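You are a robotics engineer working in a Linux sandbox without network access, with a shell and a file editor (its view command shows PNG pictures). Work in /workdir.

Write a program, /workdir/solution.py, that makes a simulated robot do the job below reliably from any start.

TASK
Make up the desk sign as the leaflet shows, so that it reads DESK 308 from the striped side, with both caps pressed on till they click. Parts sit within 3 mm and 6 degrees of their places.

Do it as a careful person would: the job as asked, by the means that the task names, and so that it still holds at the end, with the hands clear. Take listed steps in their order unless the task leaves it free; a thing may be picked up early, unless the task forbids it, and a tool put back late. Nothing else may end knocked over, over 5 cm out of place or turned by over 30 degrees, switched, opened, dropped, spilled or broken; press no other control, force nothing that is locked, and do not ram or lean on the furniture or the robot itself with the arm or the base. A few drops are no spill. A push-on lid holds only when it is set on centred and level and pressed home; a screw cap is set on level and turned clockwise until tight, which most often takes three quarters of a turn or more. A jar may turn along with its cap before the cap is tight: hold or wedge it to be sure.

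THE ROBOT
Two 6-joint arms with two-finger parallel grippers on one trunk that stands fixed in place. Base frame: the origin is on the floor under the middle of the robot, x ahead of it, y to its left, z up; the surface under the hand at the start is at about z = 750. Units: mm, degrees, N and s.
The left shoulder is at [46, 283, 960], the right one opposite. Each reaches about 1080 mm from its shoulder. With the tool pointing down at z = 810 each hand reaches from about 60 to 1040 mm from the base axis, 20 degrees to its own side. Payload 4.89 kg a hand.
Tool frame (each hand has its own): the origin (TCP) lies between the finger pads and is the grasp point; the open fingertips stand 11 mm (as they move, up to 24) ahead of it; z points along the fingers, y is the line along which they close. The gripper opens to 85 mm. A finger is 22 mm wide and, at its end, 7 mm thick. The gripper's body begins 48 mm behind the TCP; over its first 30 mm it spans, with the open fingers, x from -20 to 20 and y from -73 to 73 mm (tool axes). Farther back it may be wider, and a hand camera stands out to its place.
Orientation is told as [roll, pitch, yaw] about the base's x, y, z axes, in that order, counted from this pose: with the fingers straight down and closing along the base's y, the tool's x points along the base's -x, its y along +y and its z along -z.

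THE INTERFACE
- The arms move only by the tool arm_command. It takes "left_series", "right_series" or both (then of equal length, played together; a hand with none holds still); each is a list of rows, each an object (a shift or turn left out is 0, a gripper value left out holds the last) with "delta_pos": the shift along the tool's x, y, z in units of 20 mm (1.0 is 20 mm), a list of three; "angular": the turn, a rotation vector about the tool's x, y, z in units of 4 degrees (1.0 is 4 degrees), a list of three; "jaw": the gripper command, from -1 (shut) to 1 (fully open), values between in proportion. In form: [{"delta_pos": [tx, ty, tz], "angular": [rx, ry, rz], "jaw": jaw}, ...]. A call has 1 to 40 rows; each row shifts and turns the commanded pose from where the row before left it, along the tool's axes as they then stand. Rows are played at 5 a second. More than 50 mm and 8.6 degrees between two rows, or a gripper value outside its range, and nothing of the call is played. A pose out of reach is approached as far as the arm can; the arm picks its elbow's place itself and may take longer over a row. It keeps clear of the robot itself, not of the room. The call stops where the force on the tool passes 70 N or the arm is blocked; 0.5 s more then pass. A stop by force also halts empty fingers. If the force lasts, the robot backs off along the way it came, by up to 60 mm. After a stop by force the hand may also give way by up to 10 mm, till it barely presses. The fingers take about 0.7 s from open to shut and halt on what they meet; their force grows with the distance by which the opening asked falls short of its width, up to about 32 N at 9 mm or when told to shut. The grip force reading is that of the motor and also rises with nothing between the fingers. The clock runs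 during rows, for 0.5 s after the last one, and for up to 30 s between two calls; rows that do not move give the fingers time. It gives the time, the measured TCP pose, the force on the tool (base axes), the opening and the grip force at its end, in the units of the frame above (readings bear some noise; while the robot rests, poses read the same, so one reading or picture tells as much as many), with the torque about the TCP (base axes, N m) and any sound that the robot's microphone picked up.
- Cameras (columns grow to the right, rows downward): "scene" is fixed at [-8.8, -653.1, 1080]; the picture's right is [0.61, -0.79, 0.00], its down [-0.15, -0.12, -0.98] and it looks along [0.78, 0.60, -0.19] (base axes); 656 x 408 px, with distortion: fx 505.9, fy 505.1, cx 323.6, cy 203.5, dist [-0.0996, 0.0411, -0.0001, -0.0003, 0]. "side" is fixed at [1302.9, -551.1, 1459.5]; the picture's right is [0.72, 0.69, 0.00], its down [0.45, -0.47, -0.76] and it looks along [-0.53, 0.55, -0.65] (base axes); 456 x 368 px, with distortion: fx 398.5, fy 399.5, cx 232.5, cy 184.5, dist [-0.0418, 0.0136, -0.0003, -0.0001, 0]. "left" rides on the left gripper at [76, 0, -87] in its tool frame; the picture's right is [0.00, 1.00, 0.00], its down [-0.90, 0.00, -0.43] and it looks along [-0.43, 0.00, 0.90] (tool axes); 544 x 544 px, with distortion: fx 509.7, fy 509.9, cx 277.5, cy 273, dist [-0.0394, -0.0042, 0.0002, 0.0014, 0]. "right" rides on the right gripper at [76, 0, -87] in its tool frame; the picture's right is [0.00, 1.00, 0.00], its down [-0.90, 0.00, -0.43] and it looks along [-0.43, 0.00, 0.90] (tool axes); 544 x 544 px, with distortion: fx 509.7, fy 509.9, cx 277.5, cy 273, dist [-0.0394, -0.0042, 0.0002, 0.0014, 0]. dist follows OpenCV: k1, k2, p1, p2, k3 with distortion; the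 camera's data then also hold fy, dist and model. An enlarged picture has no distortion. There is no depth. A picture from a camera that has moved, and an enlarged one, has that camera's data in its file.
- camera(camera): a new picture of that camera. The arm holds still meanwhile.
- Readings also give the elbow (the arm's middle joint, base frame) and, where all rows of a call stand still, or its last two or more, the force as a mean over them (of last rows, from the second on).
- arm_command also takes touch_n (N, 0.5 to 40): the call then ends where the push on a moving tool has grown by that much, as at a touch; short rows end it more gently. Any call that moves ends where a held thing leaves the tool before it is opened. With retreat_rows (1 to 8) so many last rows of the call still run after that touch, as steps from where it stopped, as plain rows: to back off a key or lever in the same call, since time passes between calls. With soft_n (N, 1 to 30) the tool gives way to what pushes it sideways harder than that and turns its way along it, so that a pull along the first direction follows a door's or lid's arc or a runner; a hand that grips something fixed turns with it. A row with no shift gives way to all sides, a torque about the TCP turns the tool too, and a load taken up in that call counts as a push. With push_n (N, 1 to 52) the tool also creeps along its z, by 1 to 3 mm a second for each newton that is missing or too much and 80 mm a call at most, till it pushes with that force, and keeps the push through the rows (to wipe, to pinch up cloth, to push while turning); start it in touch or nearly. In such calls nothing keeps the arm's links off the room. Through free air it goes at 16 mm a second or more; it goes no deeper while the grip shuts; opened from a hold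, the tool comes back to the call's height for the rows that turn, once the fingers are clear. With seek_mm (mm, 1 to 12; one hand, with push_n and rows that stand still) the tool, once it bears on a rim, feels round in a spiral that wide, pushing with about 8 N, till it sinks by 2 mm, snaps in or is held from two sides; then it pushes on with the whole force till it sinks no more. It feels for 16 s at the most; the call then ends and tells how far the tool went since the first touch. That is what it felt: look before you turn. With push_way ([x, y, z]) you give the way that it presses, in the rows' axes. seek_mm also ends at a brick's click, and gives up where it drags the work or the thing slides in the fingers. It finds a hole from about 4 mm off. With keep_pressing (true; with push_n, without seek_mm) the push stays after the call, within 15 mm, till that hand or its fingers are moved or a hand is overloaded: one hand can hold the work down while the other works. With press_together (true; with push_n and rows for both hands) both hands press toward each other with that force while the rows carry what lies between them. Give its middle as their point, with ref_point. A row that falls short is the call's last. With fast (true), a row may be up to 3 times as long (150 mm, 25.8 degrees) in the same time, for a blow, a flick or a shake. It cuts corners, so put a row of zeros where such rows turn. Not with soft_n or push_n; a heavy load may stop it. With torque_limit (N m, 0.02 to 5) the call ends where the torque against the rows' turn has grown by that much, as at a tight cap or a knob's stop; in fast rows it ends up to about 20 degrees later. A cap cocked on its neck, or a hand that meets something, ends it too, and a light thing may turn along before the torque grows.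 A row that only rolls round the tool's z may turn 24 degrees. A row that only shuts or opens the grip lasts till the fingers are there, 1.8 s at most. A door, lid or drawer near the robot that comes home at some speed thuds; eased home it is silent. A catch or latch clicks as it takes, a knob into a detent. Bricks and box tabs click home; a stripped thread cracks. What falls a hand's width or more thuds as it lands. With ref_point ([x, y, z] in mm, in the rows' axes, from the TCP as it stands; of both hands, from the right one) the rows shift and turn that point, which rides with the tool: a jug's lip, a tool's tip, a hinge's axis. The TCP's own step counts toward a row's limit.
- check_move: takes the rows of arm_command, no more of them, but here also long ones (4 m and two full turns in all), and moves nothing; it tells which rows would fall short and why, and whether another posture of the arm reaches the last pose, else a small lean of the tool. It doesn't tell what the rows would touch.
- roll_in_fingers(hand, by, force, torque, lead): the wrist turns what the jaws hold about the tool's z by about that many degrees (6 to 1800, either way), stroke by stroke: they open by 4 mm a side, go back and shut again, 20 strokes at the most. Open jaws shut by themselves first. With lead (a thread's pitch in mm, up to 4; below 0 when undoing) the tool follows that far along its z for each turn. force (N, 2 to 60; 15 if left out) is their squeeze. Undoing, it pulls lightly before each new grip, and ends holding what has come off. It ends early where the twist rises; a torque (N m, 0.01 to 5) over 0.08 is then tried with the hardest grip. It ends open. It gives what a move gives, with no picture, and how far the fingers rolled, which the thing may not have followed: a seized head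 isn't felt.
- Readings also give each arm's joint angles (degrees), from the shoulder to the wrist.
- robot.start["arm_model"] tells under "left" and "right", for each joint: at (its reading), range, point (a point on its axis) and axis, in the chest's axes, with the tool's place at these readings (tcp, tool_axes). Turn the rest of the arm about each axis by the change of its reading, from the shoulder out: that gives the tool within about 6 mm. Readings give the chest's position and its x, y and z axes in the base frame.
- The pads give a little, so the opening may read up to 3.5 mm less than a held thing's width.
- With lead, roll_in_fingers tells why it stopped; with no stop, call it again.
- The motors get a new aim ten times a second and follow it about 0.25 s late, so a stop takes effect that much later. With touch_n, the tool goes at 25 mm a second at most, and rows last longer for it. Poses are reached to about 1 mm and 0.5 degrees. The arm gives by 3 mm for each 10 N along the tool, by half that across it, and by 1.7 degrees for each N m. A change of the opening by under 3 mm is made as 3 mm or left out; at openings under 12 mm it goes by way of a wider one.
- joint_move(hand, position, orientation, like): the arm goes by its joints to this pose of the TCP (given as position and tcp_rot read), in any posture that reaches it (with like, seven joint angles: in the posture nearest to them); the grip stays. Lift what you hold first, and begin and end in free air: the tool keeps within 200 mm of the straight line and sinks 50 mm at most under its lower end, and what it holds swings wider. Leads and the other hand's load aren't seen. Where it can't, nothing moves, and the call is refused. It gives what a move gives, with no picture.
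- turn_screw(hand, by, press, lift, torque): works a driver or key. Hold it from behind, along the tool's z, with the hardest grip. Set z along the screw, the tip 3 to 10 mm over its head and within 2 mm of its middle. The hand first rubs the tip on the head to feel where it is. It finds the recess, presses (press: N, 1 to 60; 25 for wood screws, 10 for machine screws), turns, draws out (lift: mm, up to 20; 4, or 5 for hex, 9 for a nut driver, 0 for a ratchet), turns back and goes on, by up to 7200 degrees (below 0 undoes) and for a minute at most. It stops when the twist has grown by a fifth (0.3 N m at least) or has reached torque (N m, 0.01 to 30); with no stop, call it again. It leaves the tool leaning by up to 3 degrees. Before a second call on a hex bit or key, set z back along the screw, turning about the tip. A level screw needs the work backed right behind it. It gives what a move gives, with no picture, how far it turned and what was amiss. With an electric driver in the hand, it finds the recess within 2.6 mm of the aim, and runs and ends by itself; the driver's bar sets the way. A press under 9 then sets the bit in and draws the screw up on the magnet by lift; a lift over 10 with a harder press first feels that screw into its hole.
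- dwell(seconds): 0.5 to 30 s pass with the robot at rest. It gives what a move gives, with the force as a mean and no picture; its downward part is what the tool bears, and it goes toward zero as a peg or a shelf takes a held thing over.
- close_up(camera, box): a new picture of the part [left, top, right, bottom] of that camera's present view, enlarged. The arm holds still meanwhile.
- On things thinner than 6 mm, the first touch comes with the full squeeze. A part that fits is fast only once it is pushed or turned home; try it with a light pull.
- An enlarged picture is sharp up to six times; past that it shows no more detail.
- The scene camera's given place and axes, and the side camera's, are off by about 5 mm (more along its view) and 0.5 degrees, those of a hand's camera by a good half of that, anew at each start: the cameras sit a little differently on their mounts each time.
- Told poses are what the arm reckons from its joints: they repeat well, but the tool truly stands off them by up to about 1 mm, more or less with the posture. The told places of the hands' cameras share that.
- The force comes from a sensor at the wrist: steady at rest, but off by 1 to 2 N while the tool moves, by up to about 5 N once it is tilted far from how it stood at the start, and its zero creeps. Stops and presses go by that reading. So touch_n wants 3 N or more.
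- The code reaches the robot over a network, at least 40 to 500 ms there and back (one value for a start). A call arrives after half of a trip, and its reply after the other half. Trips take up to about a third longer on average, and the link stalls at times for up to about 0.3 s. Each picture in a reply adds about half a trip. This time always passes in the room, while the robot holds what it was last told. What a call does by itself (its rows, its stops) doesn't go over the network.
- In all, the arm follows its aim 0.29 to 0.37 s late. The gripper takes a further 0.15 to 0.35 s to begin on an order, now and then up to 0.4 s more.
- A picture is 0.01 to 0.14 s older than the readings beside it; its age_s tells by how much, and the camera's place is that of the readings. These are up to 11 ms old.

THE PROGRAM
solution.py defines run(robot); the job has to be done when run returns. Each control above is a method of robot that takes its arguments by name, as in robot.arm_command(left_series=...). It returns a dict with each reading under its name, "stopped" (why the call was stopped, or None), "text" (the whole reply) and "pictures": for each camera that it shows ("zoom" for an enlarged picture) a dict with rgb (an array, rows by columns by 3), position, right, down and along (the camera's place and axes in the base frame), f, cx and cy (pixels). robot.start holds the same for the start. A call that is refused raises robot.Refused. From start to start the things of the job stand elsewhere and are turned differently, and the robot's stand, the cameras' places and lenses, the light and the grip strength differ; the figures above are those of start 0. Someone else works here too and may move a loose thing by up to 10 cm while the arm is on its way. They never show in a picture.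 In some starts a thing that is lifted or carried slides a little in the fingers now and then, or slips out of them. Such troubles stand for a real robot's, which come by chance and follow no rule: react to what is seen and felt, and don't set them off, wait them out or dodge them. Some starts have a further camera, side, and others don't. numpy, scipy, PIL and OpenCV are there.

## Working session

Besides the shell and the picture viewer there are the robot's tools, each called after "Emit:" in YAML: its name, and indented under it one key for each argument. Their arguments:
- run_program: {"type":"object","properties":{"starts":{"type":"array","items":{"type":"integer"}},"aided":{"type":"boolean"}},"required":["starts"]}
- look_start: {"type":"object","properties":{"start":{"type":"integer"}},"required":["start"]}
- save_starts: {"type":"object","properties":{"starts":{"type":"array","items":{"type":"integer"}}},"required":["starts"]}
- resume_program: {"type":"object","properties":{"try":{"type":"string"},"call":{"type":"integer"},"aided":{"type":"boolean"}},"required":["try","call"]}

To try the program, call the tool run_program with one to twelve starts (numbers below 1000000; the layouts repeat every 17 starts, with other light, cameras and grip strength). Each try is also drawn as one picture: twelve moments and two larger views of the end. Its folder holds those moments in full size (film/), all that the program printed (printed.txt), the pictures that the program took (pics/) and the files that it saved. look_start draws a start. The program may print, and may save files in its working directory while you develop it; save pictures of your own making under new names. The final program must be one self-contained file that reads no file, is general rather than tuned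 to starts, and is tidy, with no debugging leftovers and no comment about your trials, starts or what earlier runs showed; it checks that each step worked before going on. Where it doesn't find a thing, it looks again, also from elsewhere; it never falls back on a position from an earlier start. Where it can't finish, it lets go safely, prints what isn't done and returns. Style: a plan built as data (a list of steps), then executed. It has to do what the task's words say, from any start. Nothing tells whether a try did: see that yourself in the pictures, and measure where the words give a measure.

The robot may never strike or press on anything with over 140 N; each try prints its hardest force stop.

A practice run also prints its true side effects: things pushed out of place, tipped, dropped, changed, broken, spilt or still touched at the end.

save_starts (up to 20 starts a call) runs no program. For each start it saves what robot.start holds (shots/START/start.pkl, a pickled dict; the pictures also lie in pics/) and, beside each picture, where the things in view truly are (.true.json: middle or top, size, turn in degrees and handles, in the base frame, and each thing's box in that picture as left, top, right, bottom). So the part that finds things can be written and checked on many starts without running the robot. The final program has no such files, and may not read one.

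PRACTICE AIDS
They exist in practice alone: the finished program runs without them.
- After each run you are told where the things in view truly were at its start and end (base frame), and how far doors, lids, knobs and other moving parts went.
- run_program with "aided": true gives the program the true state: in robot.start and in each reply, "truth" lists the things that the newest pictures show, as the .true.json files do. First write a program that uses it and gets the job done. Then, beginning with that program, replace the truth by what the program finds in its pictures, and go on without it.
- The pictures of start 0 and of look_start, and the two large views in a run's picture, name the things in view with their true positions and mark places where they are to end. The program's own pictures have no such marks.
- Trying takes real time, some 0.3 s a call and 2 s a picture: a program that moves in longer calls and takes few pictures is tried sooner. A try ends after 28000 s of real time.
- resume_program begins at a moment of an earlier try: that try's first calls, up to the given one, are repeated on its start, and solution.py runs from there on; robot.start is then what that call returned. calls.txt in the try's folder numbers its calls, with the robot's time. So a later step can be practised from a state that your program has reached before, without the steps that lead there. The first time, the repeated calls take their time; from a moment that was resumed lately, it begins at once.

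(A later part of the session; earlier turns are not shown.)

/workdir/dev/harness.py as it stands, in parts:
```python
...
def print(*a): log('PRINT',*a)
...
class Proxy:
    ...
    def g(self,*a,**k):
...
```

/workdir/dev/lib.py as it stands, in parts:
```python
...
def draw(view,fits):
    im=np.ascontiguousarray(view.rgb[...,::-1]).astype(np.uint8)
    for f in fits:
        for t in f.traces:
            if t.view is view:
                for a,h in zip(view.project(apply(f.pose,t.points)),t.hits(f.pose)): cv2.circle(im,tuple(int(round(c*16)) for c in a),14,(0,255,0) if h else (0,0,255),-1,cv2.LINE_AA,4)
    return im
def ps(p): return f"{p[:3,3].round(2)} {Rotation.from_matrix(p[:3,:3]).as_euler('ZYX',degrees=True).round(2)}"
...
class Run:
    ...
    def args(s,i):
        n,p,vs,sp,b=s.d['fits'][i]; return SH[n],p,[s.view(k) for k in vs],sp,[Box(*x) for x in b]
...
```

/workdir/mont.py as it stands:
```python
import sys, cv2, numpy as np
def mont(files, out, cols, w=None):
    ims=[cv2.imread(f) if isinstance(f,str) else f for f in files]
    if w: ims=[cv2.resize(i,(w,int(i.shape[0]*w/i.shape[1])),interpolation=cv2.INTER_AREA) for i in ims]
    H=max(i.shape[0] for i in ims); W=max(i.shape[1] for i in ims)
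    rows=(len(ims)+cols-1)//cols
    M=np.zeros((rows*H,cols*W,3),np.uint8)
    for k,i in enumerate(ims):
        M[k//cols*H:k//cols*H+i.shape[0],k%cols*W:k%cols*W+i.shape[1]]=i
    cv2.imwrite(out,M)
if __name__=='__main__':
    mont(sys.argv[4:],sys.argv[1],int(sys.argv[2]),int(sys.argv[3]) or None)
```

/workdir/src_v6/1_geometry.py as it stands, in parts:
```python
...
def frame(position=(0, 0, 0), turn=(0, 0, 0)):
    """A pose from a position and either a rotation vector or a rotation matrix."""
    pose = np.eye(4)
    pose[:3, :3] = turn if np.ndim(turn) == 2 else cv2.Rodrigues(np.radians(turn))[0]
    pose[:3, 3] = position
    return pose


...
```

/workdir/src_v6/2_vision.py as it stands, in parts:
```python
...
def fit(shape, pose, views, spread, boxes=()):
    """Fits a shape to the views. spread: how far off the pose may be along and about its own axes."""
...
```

Emit:
run_program:
  starts: [138,142,143,144,145,146,147,148]
  aided: true

```text
start 138: the program ran to its end; ended at 2554 s after 1117 calls; force stops 0; side effects: none; picture: runs/039_start138/film.png
truly, at the start (base frame, mm): sign stand middle [780.0, -68.0, 795.0], turned 46.0 degrees; word tile middle [910.0, -317.0, 784.0], turned -75.0 degrees; number three tile middle [929.0, -389.0, 784.0], turned -75.0 degrees; number zero tile middle [820.0, 181.0, 784.0], turned -105.0 degrees; number eight tile middle [849.0, 287.0, 784.0], turned -105.0 degrees; top rail middle [944.0, -42.0, 757.0], turned -92.0 degrees; post cap middle [783.0, -315.0, 758.0], turned 81.0 degrees; post cap middle [1097.0, -205.0, 758.0], turned -174.0 degrees; number five tile middle [835.0, 234.0, 784.0], turned -105.0 degrees; slotted block middle [835.0, 234.0, 759.0], turned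 -105.0 degrees
truly, at the end (base frame, mm): sign stand middle [780.0, -68.0, 795.0], turned 46.0 degrees; word tile middle [740.0, -110.0, 794.0], turned 46.0 degrees; number three tile middle [783.0, -65.0, 794.0], turned 46.0 degrees; number zero tile middle [810.0, -37.0, 794.0], turned 46.0 degrees; number eight tile middle [837.0, -9.0, 794.0], turned 46.0 degrees; top rail middle [780.0, -68.0, 825.0], turned -134.0 degrees; post cap middle [704.0, -147.0, 840.0], turned 101.0 degrees; post cap middle [857.0, 11.0, 840.0], turned -152.0 degrees

start 142: the program ran to its end; ended at 2819 s after 1214 calls; force stops 0; side effects: none; picture: runs/039_start142/film.png
truly, at the start (base frame, mm): sign stand middle [651.0, 32.0, 795.0], turned 120.0 degrees; word tile middle [806.0, -273.0, 784.0], turned -75.0 degrees; number three tile middle [825.0, -346.0, 784.0], turned -75.0 degrees; number zero tile middle [880.0, 147.0, 784.0], turned -103.0 degrees; number eight tile middle [904.0, 254.0, 784.0], turned -103.0 degrees; top rail middle [810.0, 301.0, 757.0], turned -96.0 degrees; post cap middle [687.0, -337.0, 758.0], turned 82.0 degrees; post cap middle [662.0, -170.0, 758.0], turned -131.0 degrees; number five tile middle [892.0, 200.0, 784.0], turned -103.0 degrees; slotted block middle [892.0, 200.0, 759.0], turned -103.0 degrees; number six tile middle [787.0, -200.0, 784.0], turned -75.0 degrees; slotted block middle [806.0, -273.0, 759.0], turned -75.0 degrees
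truly, at the end (base frame, mm): sign stand middle [651.0, 32.0, 795.0], turned 120.0 degrees; word tile middle [680.0, -18.0, 794.0], turned 120.0 degrees; number three tile middle [649.0, 36.0, 794.0], turned 120.0 degrees; number zero tile middle [629.0, 70.0, 794.0], turned 120.0 degrees; number eight tile middle [610.0, 103.0, 794.0], turned 120.0 degrees; top rail middle [693.0, 65.0, 758.0], turned 121.0 degrees; post cap middle [687.0, -337.0, 758.0], turned 82.0 degrees; post cap middle [662.0, -170.0, 758.0], turned -131.0 degrees

start 143: the program ran to its end; ended at 1552 s after 642 calls; force stops 0; side effects: none; picture: runs/039_start143/film.png
truly, at the start (base frame, mm): sign stand middle [885.0, -77.0, 795.0], turned -168.0 degrees; word tile middle [869.0, -293.0, 784.0], turned -68.0 degrees; number three tile middle [896.0, -362.0, 784.0], turned -68.0 degrees; number zero tile middle [793.0, 260.0, 784.0], turned -122.0 degrees; number eight tile middle [850.0, 354.0, 784.0], turned -122.0 degrees; top rail middle [582.0, -18.0, 757.0], turned 102.0 degrees; post cap middle [713.0, -284.0, 758.0], turned -15.0 degrees; post cap middle [704.0, 61.0, 758.0], turned -28.0 degrees; number six tile middle [841.0, -223.0, 784.0], turned -68.0 degrees; slotted block middle [869.0, -293.0, 759.0], turned -68.0 degrees
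truly, at the end (base frame, mm): sign stand middle [885.0, -77.0, 795.0], turned -168.0 degrees; word tile middle [942.0, -65.0, 794.0], turned -168.0 degrees; number three tile middle [881.0, -78.0, 794.0], turned -168.0 degrees; number zero tile middle [843.0, -86.0, 794.0], turned -168.0 degrees; number eight tile middle [804.0, -95.0, 794.0], turned -168.0 degrees; top rail middle [885.0, -77.0, 825.0], turned 12.0 degrees; post cap middle [993.0, -54.0, 840.0], turned 3.0 degrees; post cap middle [777.0, -100.0, 840.0], turned 151.0 degrees

start 144: the program ran to its end; ended at 1634 s after 698 calls; force stops 0; side effects: none; picture: runs/039_start144/film.png
truly, at the start (base frame, mm): sign stand middle [816.0, -11.0, 795.0], turned -140.0 degrees; word tile middle [902.0, -271.0, 784.0], turned -93.0 degrees; number three tile middle [898.0, -346.0, 784.0], turned -93.0 degrees; number zero tile middle [894.0, 227.0, 784.0], turned -73.0 degrees; number eight tile middle [863.0, 332.0, 784.0], turned -73.0 degrees; top rail middle [768.0, 332.0, 757.0], turned 76.0 degrees; post cap middle [789.0, -410.0, 758.0], turned -170.0 degrees; post cap middle [839.0, -350.0, 758.0], turned 0.0 degrees; number five tile middle [878.0, 280.0, 784.0], turned -73.0 degrees
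truly, at the end (base frame, mm): sign stand middle [816.0, -11.0, 795.0], turned -140.0 degrees; word tile middle [861.0, 26.0, 794.0], turned -140.0 degrees; number three tile middle [812.0, -15.0, 794.0], turned -140.0 degrees; number zero tile middle [782.0, -40.0, 794.0], turned -140.0 degrees; number eight tile middle [753.0, -64.0, 794.0], turned -140.0 degrees; top rail middle [816.0, -12.0, 825.0], turned 40.0 degrees; post cap middle [731.0, -82.0, 840.0], turned -161.0 degrees; post cap middle [900.0, 59.0, 840.0], turned 19.0 degrees

start 145: the program ran to its end; ended at 2282 s after 917 calls; force stops 0; side effects: none; picture: runs/039_start145/film.png
truly, at the start (base frame, mm): sign stand middle [850.0, -60.0, 795.0], turned -171.0 degrees; word tile middle [851.0, -251.0, 784.0], turned -99.0 degrees; number three tile middle [839.0, -325.0, 784.0], turned -99.0 degrees; number zero tile middle [804.0, 253.0, 784.0], turned -103.0 degrees; number eight tile middle [828.0, 360.0, 784.0], turned -103.0 degrees; top rail middle [646.0, 69.0, 757.0], turned 7.0 degrees; post cap middle [960.0, -221.0, 758.0], turned -144.0 degrees; post cap middle [678.0, -267.0, 758.0], turned 7.0 degrees; slotted block middle [851.0, -251.0, 759.0], turned -99.0 degrees; number five tile middle [816.0, 307.0, 784.0], turned -103.0 degrees; number six tile middle [862.0, -177.0, 784.0], turned -99.0 degrees; slotted block middle [816.0, 307.0, 759.0], turned -103.0 degrees
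truly, at the end (base frame, mm): sign stand middle [850.0, -60.0, 795.0], turned -171.0 degrees; word tile middle [908.0, -52.0, 794.0], turned -171.0 degrees; number three tile middle [845.0, -61.0, 794.0], turned -171.0 degrees; number zero tile middle [807.0, -66.0, 794.0], turned -171.0 degrees; number eight tile middle [769.0, -73.0, 794.0], turned -171.0 degrees; top rail middle [850.0, -60.0, 825.0], turned -171.0 degrees; post cap middle [959.0, -44.0, 840.0], turned -136.0 degrees; post cap middle [741.0, -77.0, 840.0], turned -100.0 degrees

start 146: the program ran to its end; ended at 1718 s after 787 calls; force stops 0; side effects: none; picture: runs/039_start146/film.png
truly, at the start (base frame, mm): sign stand middle [709.0, 86.0, 795.0], turned 95.0 degrees; word tile middle [939.0, -255.0, 784.0], turned -51.0 degrees; number three tile middle [986.0, -314.0, 784.0], turned -51.0 degrees; number zero tile middle [915.0, 277.0, 784.0], turned -113.0 degrees; number eight tile middle [958.0, 379.0, 784.0], turned -113.0 degrees; top rail middle [795.0, 277.0, 757.0], turned -86.0 degrees; post cap middle [827.0, -106.0, 758.0], turned 162.0 degrees; post cap middle [726.0, -145.0, 758.0], turned -53.0 degrees; number six tile middle [892.0, -197.0, 784.0], turned -51.0 degrees; slotted block middle [939.0, -255.0, 759.0], turned -51.0 degrees
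truly, at the end (base frame, mm): sign stand middle [709.0, 86.0, 795.0], turned 95.0 degrees; word tile middle [715.0, 28.0, 794.0], turned 95.0 degrees; number three tile middle [709.0, 91.0, 794.0], turned 95.0 degrees; number zero tile middle [706.0, 129.0, 794.0], turned 95.0 degrees; number eight tile middle [702.0, 168.0, 794.0], turned 96.0 degrees; top rail middle [710.0, 86.0, 825.0], turned -85.0 degrees; post cap middle [719.0, -23.0, 840.0], turned -163.0 degrees; post cap middle [699.0, 196.0, 840.0], turned -147.0 degrees

start 147: the program ran to its end; ended at 1854 s after 853 calls; force stops 0; side effects: none; picture: runs/039_start147/film.png
truly, at the start (base frame, mm): sign stand middle [696.0, 112.0, 795.0], turned -106.0 degrees; word tile middle [862.0, -269.0, 784.0], turned -57.0 degrees; number three tile middle [903.0, -331.0, 784.0], turned -57.0 degrees; number zero tile middle [835.0, 157.0, 784.0], turned -103.0 degrees; number eight tile middle [859.0, 265.0, 784.0], turned -103.0 degrees; top rail middle [654.0, -179.0, 757.0], turned 136.0 degrees; post cap middle [751.0, -340.0, 758.0], turned 137.0 degrees; post cap middle [792.0, -424.0, 758.0], turned 97.0 degrees; number six tile middle [821.0, -206.0, 784.0], turned -57.0 degrees; slotted block middle [862.0, -269.0, 759.0], turned -57.0 degrees; number five tile middle [847.0, 211.0, 784.0], turned -103.0 degrees; slotted block middle [847.0, 211.0, 759.0], turned -103.0 degrees
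truly, at the end (base frame, mm): sign stand middle [696.0, 112.0, 795.0], turned -106.0 degrees; word tile middle [713.0, 168.0, 794.0], turned -106.0 degrees; number three tile middle [695.0, 108.0, 794.0], turned -106.0 degrees; number zero tile middle [684.0, 70.0, 794.0], turned -106.0 degrees; number eight tile middle [673.0, 33.0, 794.0], turned -107.0 degrees; top rail middle [696.0, 112.0, 825.0], turned -106.0 degrees; post cap middle [665.0, 7.0, 840.0], turned 95.0 degrees; post cap middle [727.0, 218.0, 840.0], turned 148.0 degrees

start 148: the program ran to its end; ended at 1881 s after 822 calls; force stops 0; side effects: none; picture: runs/039_start148/film.png
truly, at the start (base frame, mm): sign stand middle [837.0, 37.0, 795.0], turned -179.0 degrees; word tile middle [827.0, -223.0, 784.0], turned -109.0 degrees; number three tile middle [803.0, -294.0, 784.0], turned -109.0 degrees; number zero tile middle [814.0, 309.0, 784.0], turned -114.0 degrees; number eight tile middle [858.0, 410.0, 784.0], turned -114.0 degrees; top rail middle [667.0, 88.0, 757.0], turned 92.0 degrees; post cap middle [1019.0, -133.0, 758.0], turned 84.0 degrees; post cap middle [729.0, -146.0, 758.0], turned -52.0 degrees; number six tile middle [851.0, -152.0, 784.0], turned -109.0 degrees; slotted block middle [827.0, -223.0, 759.0], turned -109.0 degrees
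truly, at the end (base frame, mm): sign stand middle [837.0, 37.0, 795.0], turned -179.0 degrees; word tile middle [895.0, 38.0, 794.0], turned -179.0 degrees; number three tile middle [832.0, 37.0, 794.0], turned -179.0 degrees; number zero tile middle [794.0, 36.0, 794.0], turned -179.0 degrees; number eight tile middle [755.0, 36.0, 794.0], turned -179.0 degrees; top rail middle [837.0, 37.0, 825.0], turned -179.0 degrees; post cap middle [947.0, 38.0, 840.0], turned 85.0 degrees; post cap middle [727.0, 36.0, 840.0], turned 12.0 degrees
```

```bash
cd /workdir; for s in 138 142 143 144 145 146 147 148; do echo "== $s"; cat runs/039_start$s/notes.txt | sed -e 's/TROUBLE in //; s/ the / /g; s/^[0-9]*s //; s/\[.*\]//' | grep -v -E "heard thud|dropped for test" | cut -c1-160 | tr '\n' '|'; echo; done;  f=runs/039_start142/log.txt; n=$(grep -n "NOTE STEP 8" $f | head -1 | cut -d: -f1); tail -n +$n $f | grep -E "^(>> (pick|set_down|drag)|<< examine)|TRUE top|NOTE|fit[0-9]* RAIL" | cut -c1-190 | uniq | head -40
```

```text
== 138
DROP DESK |drag|drag|drag|set_down|hand_over|STEP DESK ok|STEP 3 ok|DROP 0 |set_down|hand_over|STEP 0 ok|DROP 8 |show tile slipped out of fingers|set_down|hand_over|STEP 8 ok|DROP rail |hand_over|STEP rail ok|DROP cap |STEP cap ok|DROP cap |STEP cap ok|END 2553.5s undone 0|
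== 142
insert DESK tile slipped out of fingers|STEP DESK ok|DROP 3 |advance 3 was not found|show 3 tile slipped out of fingers|set_down|hand_over|STEP 3 ok|STEP 0 ok|DROP 8 |set_down|grasp 8 tile did not come between fingers|hand_over|STEP 8 ok|DROP rail |drag|advance rail is not where it was|advance rail was not found|advance rail was not found|advance rail was not found|advance rail was not found|advance rail is not where it was|advance rail was not found|STEP rail FAILED|END 2818.5s undone 3|
== 143
DROP DESK |STEP DESK ok|STEP 3 ok|DROP 0 |hand_over|STEP 0 ok|DROP 8 |hand_over|STEP 8 ok|STEP rail ok|DROP cap |insert cap slipped out of fingers|STEP cap ok|STEP cap ok|END 1551.9s undone 0|
== 144
DROP DESK |drag|hand_over|STEP DESK ok|DROP 3 |hand_over|STEP 3 ok|STEP 0 ok|DROP 8 |hand_over|STEP 8 ok|STEP rail ok|DROP cap |STEP cap ok|STEP cap ok|END 1633.8s undone 0|
== 145
STEP DESK ok|DROP 3 |hand_over|STEP 3 ok|DROP 0 |hand_over|STEP 0 ok|STEP 8 ok|DROP rail |hand_over|STEP rail ok|STEP cap ok|DROP cap |grasp cap did not come between fingers|grasp cap did not come between fingers|set_down|STEP cap ok|END 2282.0s undone 0|
== 146
STEP DESK ok|DROP 3 |STEP 3 ok|STEP 0 ok|DROP 8 |hand_over|STEP 8 ok|DROP rail |drag|STEP rail ok|insert cap slipped out of fingers|STEP cap ok|drag|insert cap slipped out of fingers|set_down|STEP cap ok|END 1718.0s undone 0|
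== 147
insert DESK tile slipped out of fingers|hand_over|STEP DESK ok|DROP 3 |set_down|STEP 3 ok|DROP 0 |hand_over|STEP 0 ok|insert 8 tile slipped out of fingers|STEP 8 ok|DROP rail |STEP rail ok|DROP cap |grasp cap did not come between fingers|STEP cap ok|DROP cap |STEP cap ok|END 1854.3s undone 0|
== 148
DROP DESK |hand_over|STEP DESK ok|DROP 3 |set_down|STEP 3 ok|DROP 0 |hand_over|set_down|STEP 0 ok|DROP 8 |set_down|STEP 8 ok|STEP rail ok|DROP cap |STEP cap ok|grasp cap did not come between fingers|DROP cap |STEP cap ok|END 1881.0s undone 0|
NOTE STEP 8 ok
   fit993 RAIL [846, 848, 850] [810.4 301.3 757.6][83.7  0.1  0.7] d [0.5 0.7 0. ] [ 0.7  0.1 -0. ] sup 0.78 0.74 n 682
   fit994 RAIL [846, 848, 850] [810.2 301.4 756.8][83.6  0.1 86.4] d [ 0.5 -0.7 -0.9] [-3.6 -0.1 -0.2] sup 0.45 0.45 n 681
<< examine True <RAIL rail [810.4 301.3 757. ][83.7  0.   0. ]> cpu 0.4
>> pick move(left grip [-0.   0.  18.5][180.   0. 180.] to [651.3  32.2 825. ][-60.   0.   0.]) <RAIL rail [810.4 301.3 757. ][83.7  0.   0. ]>
   fit995 RAIL [853] [810.5 301.3 757. ][83.7  0.   0. ] d [-0.  -0.1  0. ] [ 0. -0.  0.] sup 0.97 0.95 n 160
   fit996 RAIL [853] [810.5 301.3 757. ][83.7  0.   0. ] d [-0.  -0.1  0. ] [ 0. -0.  0.] sup 0.97 0.95 n 160
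   fit997 RAIL [857] [809.9 301.4 757. ][83.7  0.   0. ] d [ 0.   0.6 -0. ] [0. 0. 0.] sup 0.89 0.88 n 44
      TRUE top rail (811.0, 301.0, 757.0) -96.0 0
      TRUE top rail (810.0, 301.0, 786.0) -96.0 0
      TRUE top rail (658.0, 38.0, 861.0) 120.0 1
      TRUE top rail (701.0, 71.0, 758.0) 122.0 90
NOTE DROP rail [659.  38. 880.]
NOTE TROUBLE in insert dropped for test
   fit1008 RAIL [865, 867, 869, 871] [703.7  70.4 758.9][121.6   0.    0. ] d [-2.3 -5.2  1.4] [0.  0.  3.6] sup 0.45 0.37 n 1194
   fit1009 RAIL [865, 867, 869, 871] [702.7  70.2 758.5][121.6   0.   90. ] d [-2.   1.   4.2] [ 0.   3.6 -0. ] sup 0.69 0.61 n 1219
   fit1010 RAIL [865, 867, 869, 871] [1071.1 -114.1  756.1][91.9  0.   0. ] d [ 3.9 -1.1 -1.4] [0.  0.  1.9] sup 0.28 0.22 n 1470
   fit1011 RAIL [865, 867, 869, 871] [1084.2 -115.1  758.5][89.9  0.  90. ] d [ 2.9  1.  14.2] [ 0.  -0.1 -0. ] sup 0.38 0.27 n 1398
   fit1012 RAIL [865, 867, 869, 871] [1084.  -394.3  758.6][90.1  0.   0. ] d [ -4.3 -16.    1.1] [0.  0.  0.1] sup 0.40 0.34 n 1110
   fit1013 RAIL [865, 867, 869, 871] [1084.3 -394.3  758.3][90.1  0.  90. ] d [-4.3  0.8 16.3] [ 0.   0.1 -0. ] sup 0.40 0.32 n 1119
   fit1014 RAIL [865, 867, 869, 871] [1072.6 -319.6  756.7][89.9  0.   0. ] d [-11.6  -4.6  -0.8] [ 0.   0.  -0.1] sup 0.24 0.09 n 1381
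   fit1015 RAIL [865, 867, 869, 871] [1084.3 -300.5  758.3][90.  0. 90.] d [ 7.5  0.8 16.3] [ 0. -0.  0.] sup 0.29 0.09 n 1358
   fit1016 RAIL [865, 867, 869, 871] [1072.6 -244.   756.8][89.9  0.   0. ] d [10.  -4.6 -0.7] [ 0.   0.  -0.1] sup 0.28 0.16 n 1404
   fit1017 RAIL [865, 867, 869, 871] [1084.3 -254.9  758.3][89.8  0.  90. ] d [-0.9  0.8 16.3] [ 0.  -0.2  0. ] sup 0.32 0.16 n 1345
   fit1031 RAIL [896, 898] [651.7  31.8 824.2][120.2   0.    1. ] d [-0.4  0.4 -0.8] [1.  0.  0.3] sup 0.31 0.19 n 339
   fit1032 RAIL [896, 898] [653.4  39.  829.4][120.6  -0.3  -7.6] d [ 5.  -4.6 -6.6] [-7.6 -0.4  0.6] sup 0.27 0.12 n 356
   fit1033 RAIL [900, 902, 904, 906] [702.3  70.6 758.2][121.7   0.1  90. ] d [ 0.6 -0.3 -0.1] [-0.   0.1 -0.1] sup 0.74 0.71 n 827
   fit1034 RAIL [900, 902, 904, 906] [703.2  71.  759.1][ 121.7    0.1 -179.5] d [ 0.4  0.9 -0.6] [ 0.5 -0.1 -0.1] sup 0.43 0.42 n 844
<< examine True <RAIL rail [702.3  70.6 758. ][121.7   0.  -90. ]> cpu 0.5
>> drag <RAIL rail [702.3  70.6 758. ][121.7   0.  -90. ]> 
      TRUE top rail (693.0, 65.0, 758.0) 121.0 90
NOTE drag
   fit1047 RAIL [918, 920, 922, 924] [682.7  55.9 758.7][120.9   0.    0. ] d [-2.1  0.5  1.2] [ 0.   0.  -1.1] sup 0.46 0.26 n 908
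   fit1048 RAIL [918, 920, 922, 924] [681.9  59.1 757.8][121.   0.  90.] d [0.9 0.3 0.5] [-0. -1. -0.] sup 0.54 0.42 n 767
   fit1049 RAIL [918, 920, 922, 924] [1084.3 -115.4  758.9][89.8  0.   0. ] d [  0.6 -14.3   1.4] [ 0.   0.  -0.2] sup 0.35 0.24 n 1440
   fit1050 RAIL [918, 920, 922, 924] [1084.5 -116.1  758.5][89.7  0.  90. ] d [-0.1  1.  14.5] [ 0.  -0.3 -0. ] sup 0.33 0.24 n 1438
   fit1051 RAIL [918, 920, 922, 924] [1084.1 -392.6  759. ][90.  0.  0.] d [  1.4 -12.1   1.5] [ 0.  0. -0.] sup 0.41 0.32 n 1021
   fit1052 RAIL [918, 920, 922, 924] [1083.5 -392.8  758.9][90.  0. 90.] d [ 1.2  1.4 11.5] [ 0. -0. -0.] sup 0.39 0.29 n 1027
   fit1053 RAIL [918, 920, 922, 924] [999.6 157.  757.3][96.1  0.   0. ] d [ 3.2  2.1 -0.2] [0.  0.  0.1] sup 0.33 0.13 n 1365
   fit1054 RAIL [918, 920, 922, 924] [1011.3  156.1  756. ][96.2  0.  90. ] d [ 1.2 -1.5  9.5] [0.  0.2 0. ] sup 0.53 0.42 n 680
```

```bash
cd /workdir && f=runs/039_start142/log.txt; m=$(grep -n "^>> drag <RAIL" $f | head -1 | cut -d: -f1); sed -n "$m,$((m+9))p" $f | cut -c1-170; tail -n +$m $f | grep -E "^<< examine|NOTE|thing <RAIL|fit[0-9]* RAIL \[[0-9, ]*\] \[ ?(6[6-9]|7[01])" | cut -c1-150 | head -60
```

```text
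>> drag <RAIL rail [702.3  70.6 758. ][121.7   0.  -90. ]> 
    #907 t2075.1 l n24   [329.8, 482.4, 1131.7] [0.1, 0.0, -0.1] F [0.4, -0.7, -0.1] w 84.9 0.1  
    #908 t2080.5 r n23   [725.5, 94.1, 879.5] [0.1, 0.1, 22.7] F [-0.6, 0.2, 0.0] w 84.9 0.1  
    #909 t2082.4 r n1  -1 [725.9, 94.1, 879.6] [0.1, 0.1, 22.7] F [-1.0, 0.0, 0.1] w 0.0 18.8  
    #910 t2085.1 r n10   [726.1, 94.0, 792.4] [0.1, 0.1, 22.7] F [-1.3, 0.7, 0.4] w 0.0 19.6  
    #911 t2087.9 r n14 {'touch_n': 4}  [726.7, 94.3, 774.6] [0.1, 0.1, 22.7] F [-0.7, -0.1, 1.0] w 0.0 18.7 stopped in row 11 (right hand): the force on the tool changed 
    #912 t2089.0 r n2   [726.6, 94.3, 776.5] [0.1, 0.1, 22.7] F [-1.1, 0.1, 0.0] w 0.0 18.9  
    #913 t2091.5 r n9 {'touch_n': 35}  [708.7, 75.6, 777.2] [0.1, 0.0, 22.7] F [-0.8, 1.0, 0.1] w 0.0 18.2  
      TRUE top rail (693.0, 65.0, 758.0) 121.0 90
    #914 t2092.6 r n2   [712.1, 80.1, 777.3] [0.1, 0.1, 22.7] F [-1.3, -0.5, -0.2] w 0.0 18.9  
NOTE drag
   fit1047 RAIL [918, 920, 922, 924] [682.7  55.9 758.7][120.9   0.    0. ] d [-2.1  0.5  1.2] [ 0.   0.  -1.1] sup 0.46 0.26 n 908
   fit1048 RAIL [918, 920, 922, 924] [681.9  59.1 757.8][121.   0.  90.] d [0.9 0.3 0.5] [-0. -1. -0.] sup 0.54 0.42 n 767
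   fit1057 RAIL [918, 920, 922, 924] [681.3  58.2 758.9][120.8   0.6  -0. ] d [ -0.9  -5.7 -10.1] [-0.   0.6 -1.2] sup 0.51 0.39 n 902
   fit1058 RAIL [918, 920, 922, 924] [681.9  59.1 757.9][121.   -0.2  90. ] d [ -0.5 -11.1   6.7] [ 0.  -1.   0.2] sup 0.54 0.41 n 765
   fit1067 RAIL [918, 920, 922, 924] [681.5  58.9 766.9][120.5  -2.6   0. ] d [ -0.1 -10.7 -19.1] [ 0.1 -2.6  2.5] sup 0.38 0.28 n 987
   fit1068 RAIL [918, 920, 922, 924] [679.9  57.5 767.5][119.4   7.5  90.1] d [ -0.6 -18.5   8.6] [ 0.   1.4 -7.5] sup 0.45 0.38 n 988
   thing <RAIL rail [681.9  59.1 757.8][121.   0.  90.]> [118.   8.   7.]
   fit1117 RAIL [953, 955, 957, 959] [684.1  57.3 757.3][121.    0.1  82.8] d [-2.6 -0.5  1. ] [-7.2  0.1 -0.1] sup 0.41 0.18 n 572
   fit1118 RAIL [953, 955, 957, 959] [682.1  58.3 756.1][119.9   0.2 175.4] d [-0.8 -0.3  1.8] [-4.6 -0.2  1. ] sup 0.36 0.21 n 595
<< examine False <RAIL rail [681.9  59.1 757.8][121.   0.  90.]> cpu 0.4
NOTE TROUBLE in advance the rail is not where it was
   fit1129 RAIL [961, 963, 965, 967] [682.4  56.6 758.7][121.   0.   0.] d [-2.1  3.1  1.2] [0. 0. 1.] sup 0.56 0.34 n 871
   fit1130 RAIL [961, 963, 965, 967] [683.1  57.1 758. ][121.   0.  90.] d [-2.1  0.5 -2.2] [0. 1. 0.] sup 0.69 0.44 n 740
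   fit1139 RAIL [961, 963, 965, 967] [682.2  56.9 758.8][121.   -0.1  -0. ] d [ -4.2  -4.7 -10.2] [-0.  -0.1 -1. ] sup 0.56 0.36 n 875
   fit1140 RAIL [961, 963, 965, 967] [683.2  57.1 758.1][121.   -0.3  90. ] d [ -4.6 -10.9   5.6] [-0.  -1.   0.3] sup 0.69 0.43 n 748
   fit1149 RAIL [961, 963, 965, 967] [680.2  60.2 766.7][118.3   4.4   0. ] d [ -0.3 -13.7 -19.3] [-0.   4.4  0.3] sup 0.38 0.31 n 1052
   fit1150 RAIL [961, 963, 965, 967] [679.9  55.9 768.8][117.6   9.8  90. ] d [ -3.9 -17.2  11.4] [ 0.  -0.4 -9.8] sup 0.34 0.25 n 955
   fit1159 RAIL [961, 963, 965, 967] [666.7  39.8 814.3][120.3   0.2   0. ] d [ -2.8 -17.5 -11.7] [0.  0.2 2.3] sup 0.33 0.22 n 983
   fit1160 RAIL [961, 963, 965, 967] [665.3  41.1 813.1][119.6   0.9  90. ] d [ -0.9 -12.9  16.8] [ 0.   1.6 -0.9] sup 0.40 0.26 n 872
   thing <RAIL rail [683.1  57.1 758. ][121.   0.  90.]> [118.   8.   7.]
   fit1194 RAIL [995, 997, 999, 1001] [681.6  61.7 757.6][121.    0.1  82.7] d [ 4.8 -0.4  1.1] [-7.3  0.  -0.1] sup 0.39 0.18 n 590
   fit1195 RAIL [995, 997, 999, 1001] [682.1  58.7 756.5][119.9   0.1 174.3] d [ 2.  -0.1  1.5] [-5.7 -0.2  1. ] sup 0.36 0.21 n 599
<< examine False <RAIL rail [683.1  57.1 758. ][121.   0.  90.]> cpu 0.5
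NOTE TROUBLE in advance the rail was not found
   fit1208 RAIL [1003, 1005, 1007, 1009] [681.4  58.4 758.9][121.   0.   0.] d [-1.   1.4  1.4] [ 0.  0. -1.] sup 0.53 0.34 n 747
   fit1209 RAIL [1003, 1005, 1007, 1009] [682.5  58.3 757.8][121.   0.  90.] d [-1.7  0.3 -0.5] [-0. -1. -0.] sup 0.60 0.34 n 624
   fit1218 RAIL [1003, 1005, 1007, 1009] [682.   57.3 758.9][120.6   1.3  -0. ] d [  0.2  -2.4 -10.1] [-0.   1.3  0.6] sup 0.53 0.33 n 753
   fit1219 RAIL [1003, 1005, 1007, 1009] [682.6  58.  758.7][121.   -0.7  90. ] d [  0.4 -10.3   3.2] [0.  1.  0.7] sup 0.61 0.39 n 649
   fit1220 RAIL [1003, 1005, 1007, 1009] [661.8  28.5 759.9][115.5  -2.8   0. ] d [ -3.4 -16.1  -9.1] [-0.1 -2.8 -2.5] sup 0.33 0.22 n 226
   fit1228 RAIL [1003, 1005, 1007, 1009] [674.3  53.3 773.1][113.7   7.2  -0.1] d [ -0.7   0.  -12.9] [-0.   7.2 -0.3] sup 0.36 0.33 n 703
   fit1229 RAIL [1003, 1005, 1007, 1009] [678.4  55.7 773.3][111.8   6.6  89.8] d [ -0.2 -12.7   4.7] [-0.1 -2.2 -6.6] sup 0.39 0.37 n 763
   thing <RAIL rail [682.6  58.  758.7][121.   -0.7  90. ]> [118.   8.   7.]
   fit1274 RAIL [1037, 1039, 1041, 1043] [683.1  56.9 757.1][121.1   0.4  90.4] d [-1.3 -1.6 -0.2] [ 0.4  0.  -1.1] sup 0.51 0.13 n 579
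   fit1275 RAIL [1037, 1039, 1041, 1043] [683.4  54.4 755.2][ 121.1    1.1 -179.2] d [-3.5 -1.2  3.4] [ 0.8 -1.8 -0.1] sup 0.42 0.18 n 515
<< examine False <RAIL rail [682.6  58.  758.7][121.   -0.7  90. ]> cpu 0.5
NOTE TROUBLE in advance the rail was not found
   fit1287 RAIL [1045, 1047, 1049, 1051] [682.5  56.5 758.8][121.   0.   0.] d [-1.5  0.3  1.3] [0. 0. 1.] sup 0.48 0.30 n 854
   fit1288 RAIL [1045, 1047, 1049, 1051] [682.9  57.6 757.8][121.   0.  90.] d [-0.8  0.3  0.6] [ 0.  1. -0.] sup 0.53 0.34 n 755
   fit1297 RAIL [1045, 1047, 1049, 1051] [682.8  56.  758.7][120.6   1.2  -0. ] d [ -3.6  -5.8 -10.3] [-0.   1.2 -1.4] sup 0.47 0.28 n 863
   fit1298 RAIL [1045, 1047, 1049, 1051] [683.   57.4 757.9][121.   -0.4  90. ] d [ -2.5 -11.1   6.7] [ 0.  -1.   0.4] sup 0.55 0.37 n 753
   fit1307 RAIL [1045, 1047, 1049, 1051] [680.1  54.7 767.9][122.9  -5.7  -0.2] d [ -5.2 -13.4 -18.1] [-0.2 -5.7  0.9] sup 0.37 0.25 n 880
   fit1308 RAIL [1045, 1047, 1049, 1051] [682.5  53.8 770. ][122.4  -8.6  89.9] d [ -7.2 -16.   15. ] [-0.1  0.3  8.6] sup 0.37 0.29 n 772
   thing <RAIL rail [683.   57.4 757.9][121.   -0.4  90. ]> [118.   8.   7.]
   fit1352 RAIL [1079, 1081, 1083, 1085] [683.5  58.4 757.4][120.9   0.1  83.3] d [ 0.6 -0.5  0.9] [-6.7 -0.1 -0.5] sup 0.34 0.24 n 593
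   fit1353 RAIL [1079, 1081, 1083, 1085] [682.8  58.1 757.3][120.4   1.  179.6] d [0.6 0.2 0.6] [-0.4 -1.4  0.6] sup 0.39 0.23 n 612
<< examine False <RAIL rail [683.   57.4 757.9][121.   -0.4  90. ]> cpu 0.5
NOTE TROUBLE in advance the rail was not found
   fit1364 RAIL [1087, 1089, 1091, 1093] [681.3  58.6 758.5][121.   0.   0.] d [0.1 3.1 1. ] [0. 0. 1.] sup 0.58 0.37 n 779
   fit1365 RAIL [1087, 1089, 1091, 1093] [682.5  58.3 757.6][121.   0.  90.] d [-0.7  0.1 -2.1] [ 0.  1. -0.] sup 0.69 0.39 n 666
   fit1374 RAIL [1087, 1089, 1091, 1093] [681.3  58.6 758.6][121.    0.1   0. ] d [ -1.1  -3.1 -10.4] [0.  0.1 1. ] sup 0.59 0.38 n 784
   fit1375 RAIL [1087, 1089, 1091, 1093] [682.9  57.6 758.4][121.1  -0.9  90. ] d [ -2.8 -10.6   4. ] [-0.   1.1  0.9] sup 0.72 0.50 n 694
   fit1384 RAIL [1087, 1089, 1091, 1093] [681.2  58.5 764.7][119.8   0.6   0.2] d [ -1.8  -9.4 -21.3] [0.1 0.6 3.8] sup 0.44 0.37 n 847
   fit1385 RAIL [1087, 1089, 1091, 1093] [680.3  58.2 766.3][120.1  -3.2  90. ] d [ -1.7 -19.7   8.4] [0.1 4.1 3.2] sup 0.48 0.41 n 849
   thing <RAIL rail [682.9  57.6 758.4][121.1  -0.9  90. ]> [118.   8.   7.]
   fit1432 RAIL [1121, 1123, 1125, 1127] [682.5  57.7 757.7][121.1   0.   90.7] d [ 0.3 -0.7 -0.3] [ 0.8  0.1 -0.9] sup 0.40 0.18 n 568
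   fit1433 RAIL [1121, 1123, 1125, 1127] [680.7  59.8 756.1][120.8   0.  178.6] d [ 2.9 -0.8  2.3] [-1.4 -1.   0.2] sup 0.29 0.21 n 603
<< examine False <RAIL rail [682.9  57.6 758.4][121.1  -0.9  90. ]> cpu 0.5
NOTE TROUBLE in advance the rail was not found
   fit1446 RAIL [1129, 1131, 1133, 1135] [681.9  57.1 758.9][120.9   0.    0. ] d [-1.8 -1.1  1.4] [ 0.   0.  -1.1] sup 0.44 0.27 n 816
```

```bash
cd /workdir/dev && cat > t61.py <<'E'
from lib import *
r=Run('039_start142')
T=frame((693,65,758),121*Z)@frame(turn=90*X)
ims=[]
for i in (1048,1130,1209,1288,1117,1194,1274):
    sh,p,vs,sp,b=r.args(i)
    f=fit(sh,T,vs,(3,1,2,0,1,0),b); g=fit(sh,p,vs,sp,b)
    print(i,ps(f.pose),round(f.support,2),round(f.weakest,2),f.samples,'|',ps(g.pose),round(g.support,2),round(g.weakest,2),g.samples)
    if i==1117: ims=[draw(v,[f]) for v in vs]+[draw(v,[g]) for v in vs]
mont(ims,'/workdir/pics/m1.png',4,400)
E
python t61.py
```

```text
1048 [694.71  64.08 757.9 ] [120.97   0.    90.  ] 0.7 0.6 1161 | [681.95  59.03 757.9 ] [120.97   0.    90.  ] 0.54 0.43 767
1130 [694.62  64.28 758.15] [121.   0.  90.] 0.75 0.68 1317 | [683.14  57.09 757.96] [120.96  -0.    90.  ] 0.68 0.43 739
1209 [694.69  64.1  758.45] [120.92   0.    90.  ] 0.75 0.72 1065 | [682.13  58.92 757.78] [121.01   0.    90.  ] 0.62 0.39 624
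1288 [694.58  64.24 758.  ] [121.01   0.    90.  ] 0.73 0.63 1233 | [682.96  57.45 757.82] [120.96   0.    90.  ] 0.53 0.35 756
1117 [694.3   64.38 758.04] [121.06   0.    90.  ] 0.76 0.69 735 | [684.1   57.35 757.3 ] [121.03   0.09  82.77] 0.41 0.18 572
1194 [694.23  64.7  758.33] [121.11   0.    90.  ] 0.8 0.73 736 | [681.62  61.75 757.58] [120.99   0.14  82.7 ] 0.39 0.18 590
1274 [694.28  64.43 757.75] [121.05   0.    90.  ] 0.72 0.58 726 | [683.09  56.85 757.05] [121.05   0.38  90.43] 0.51 0.13 579
```

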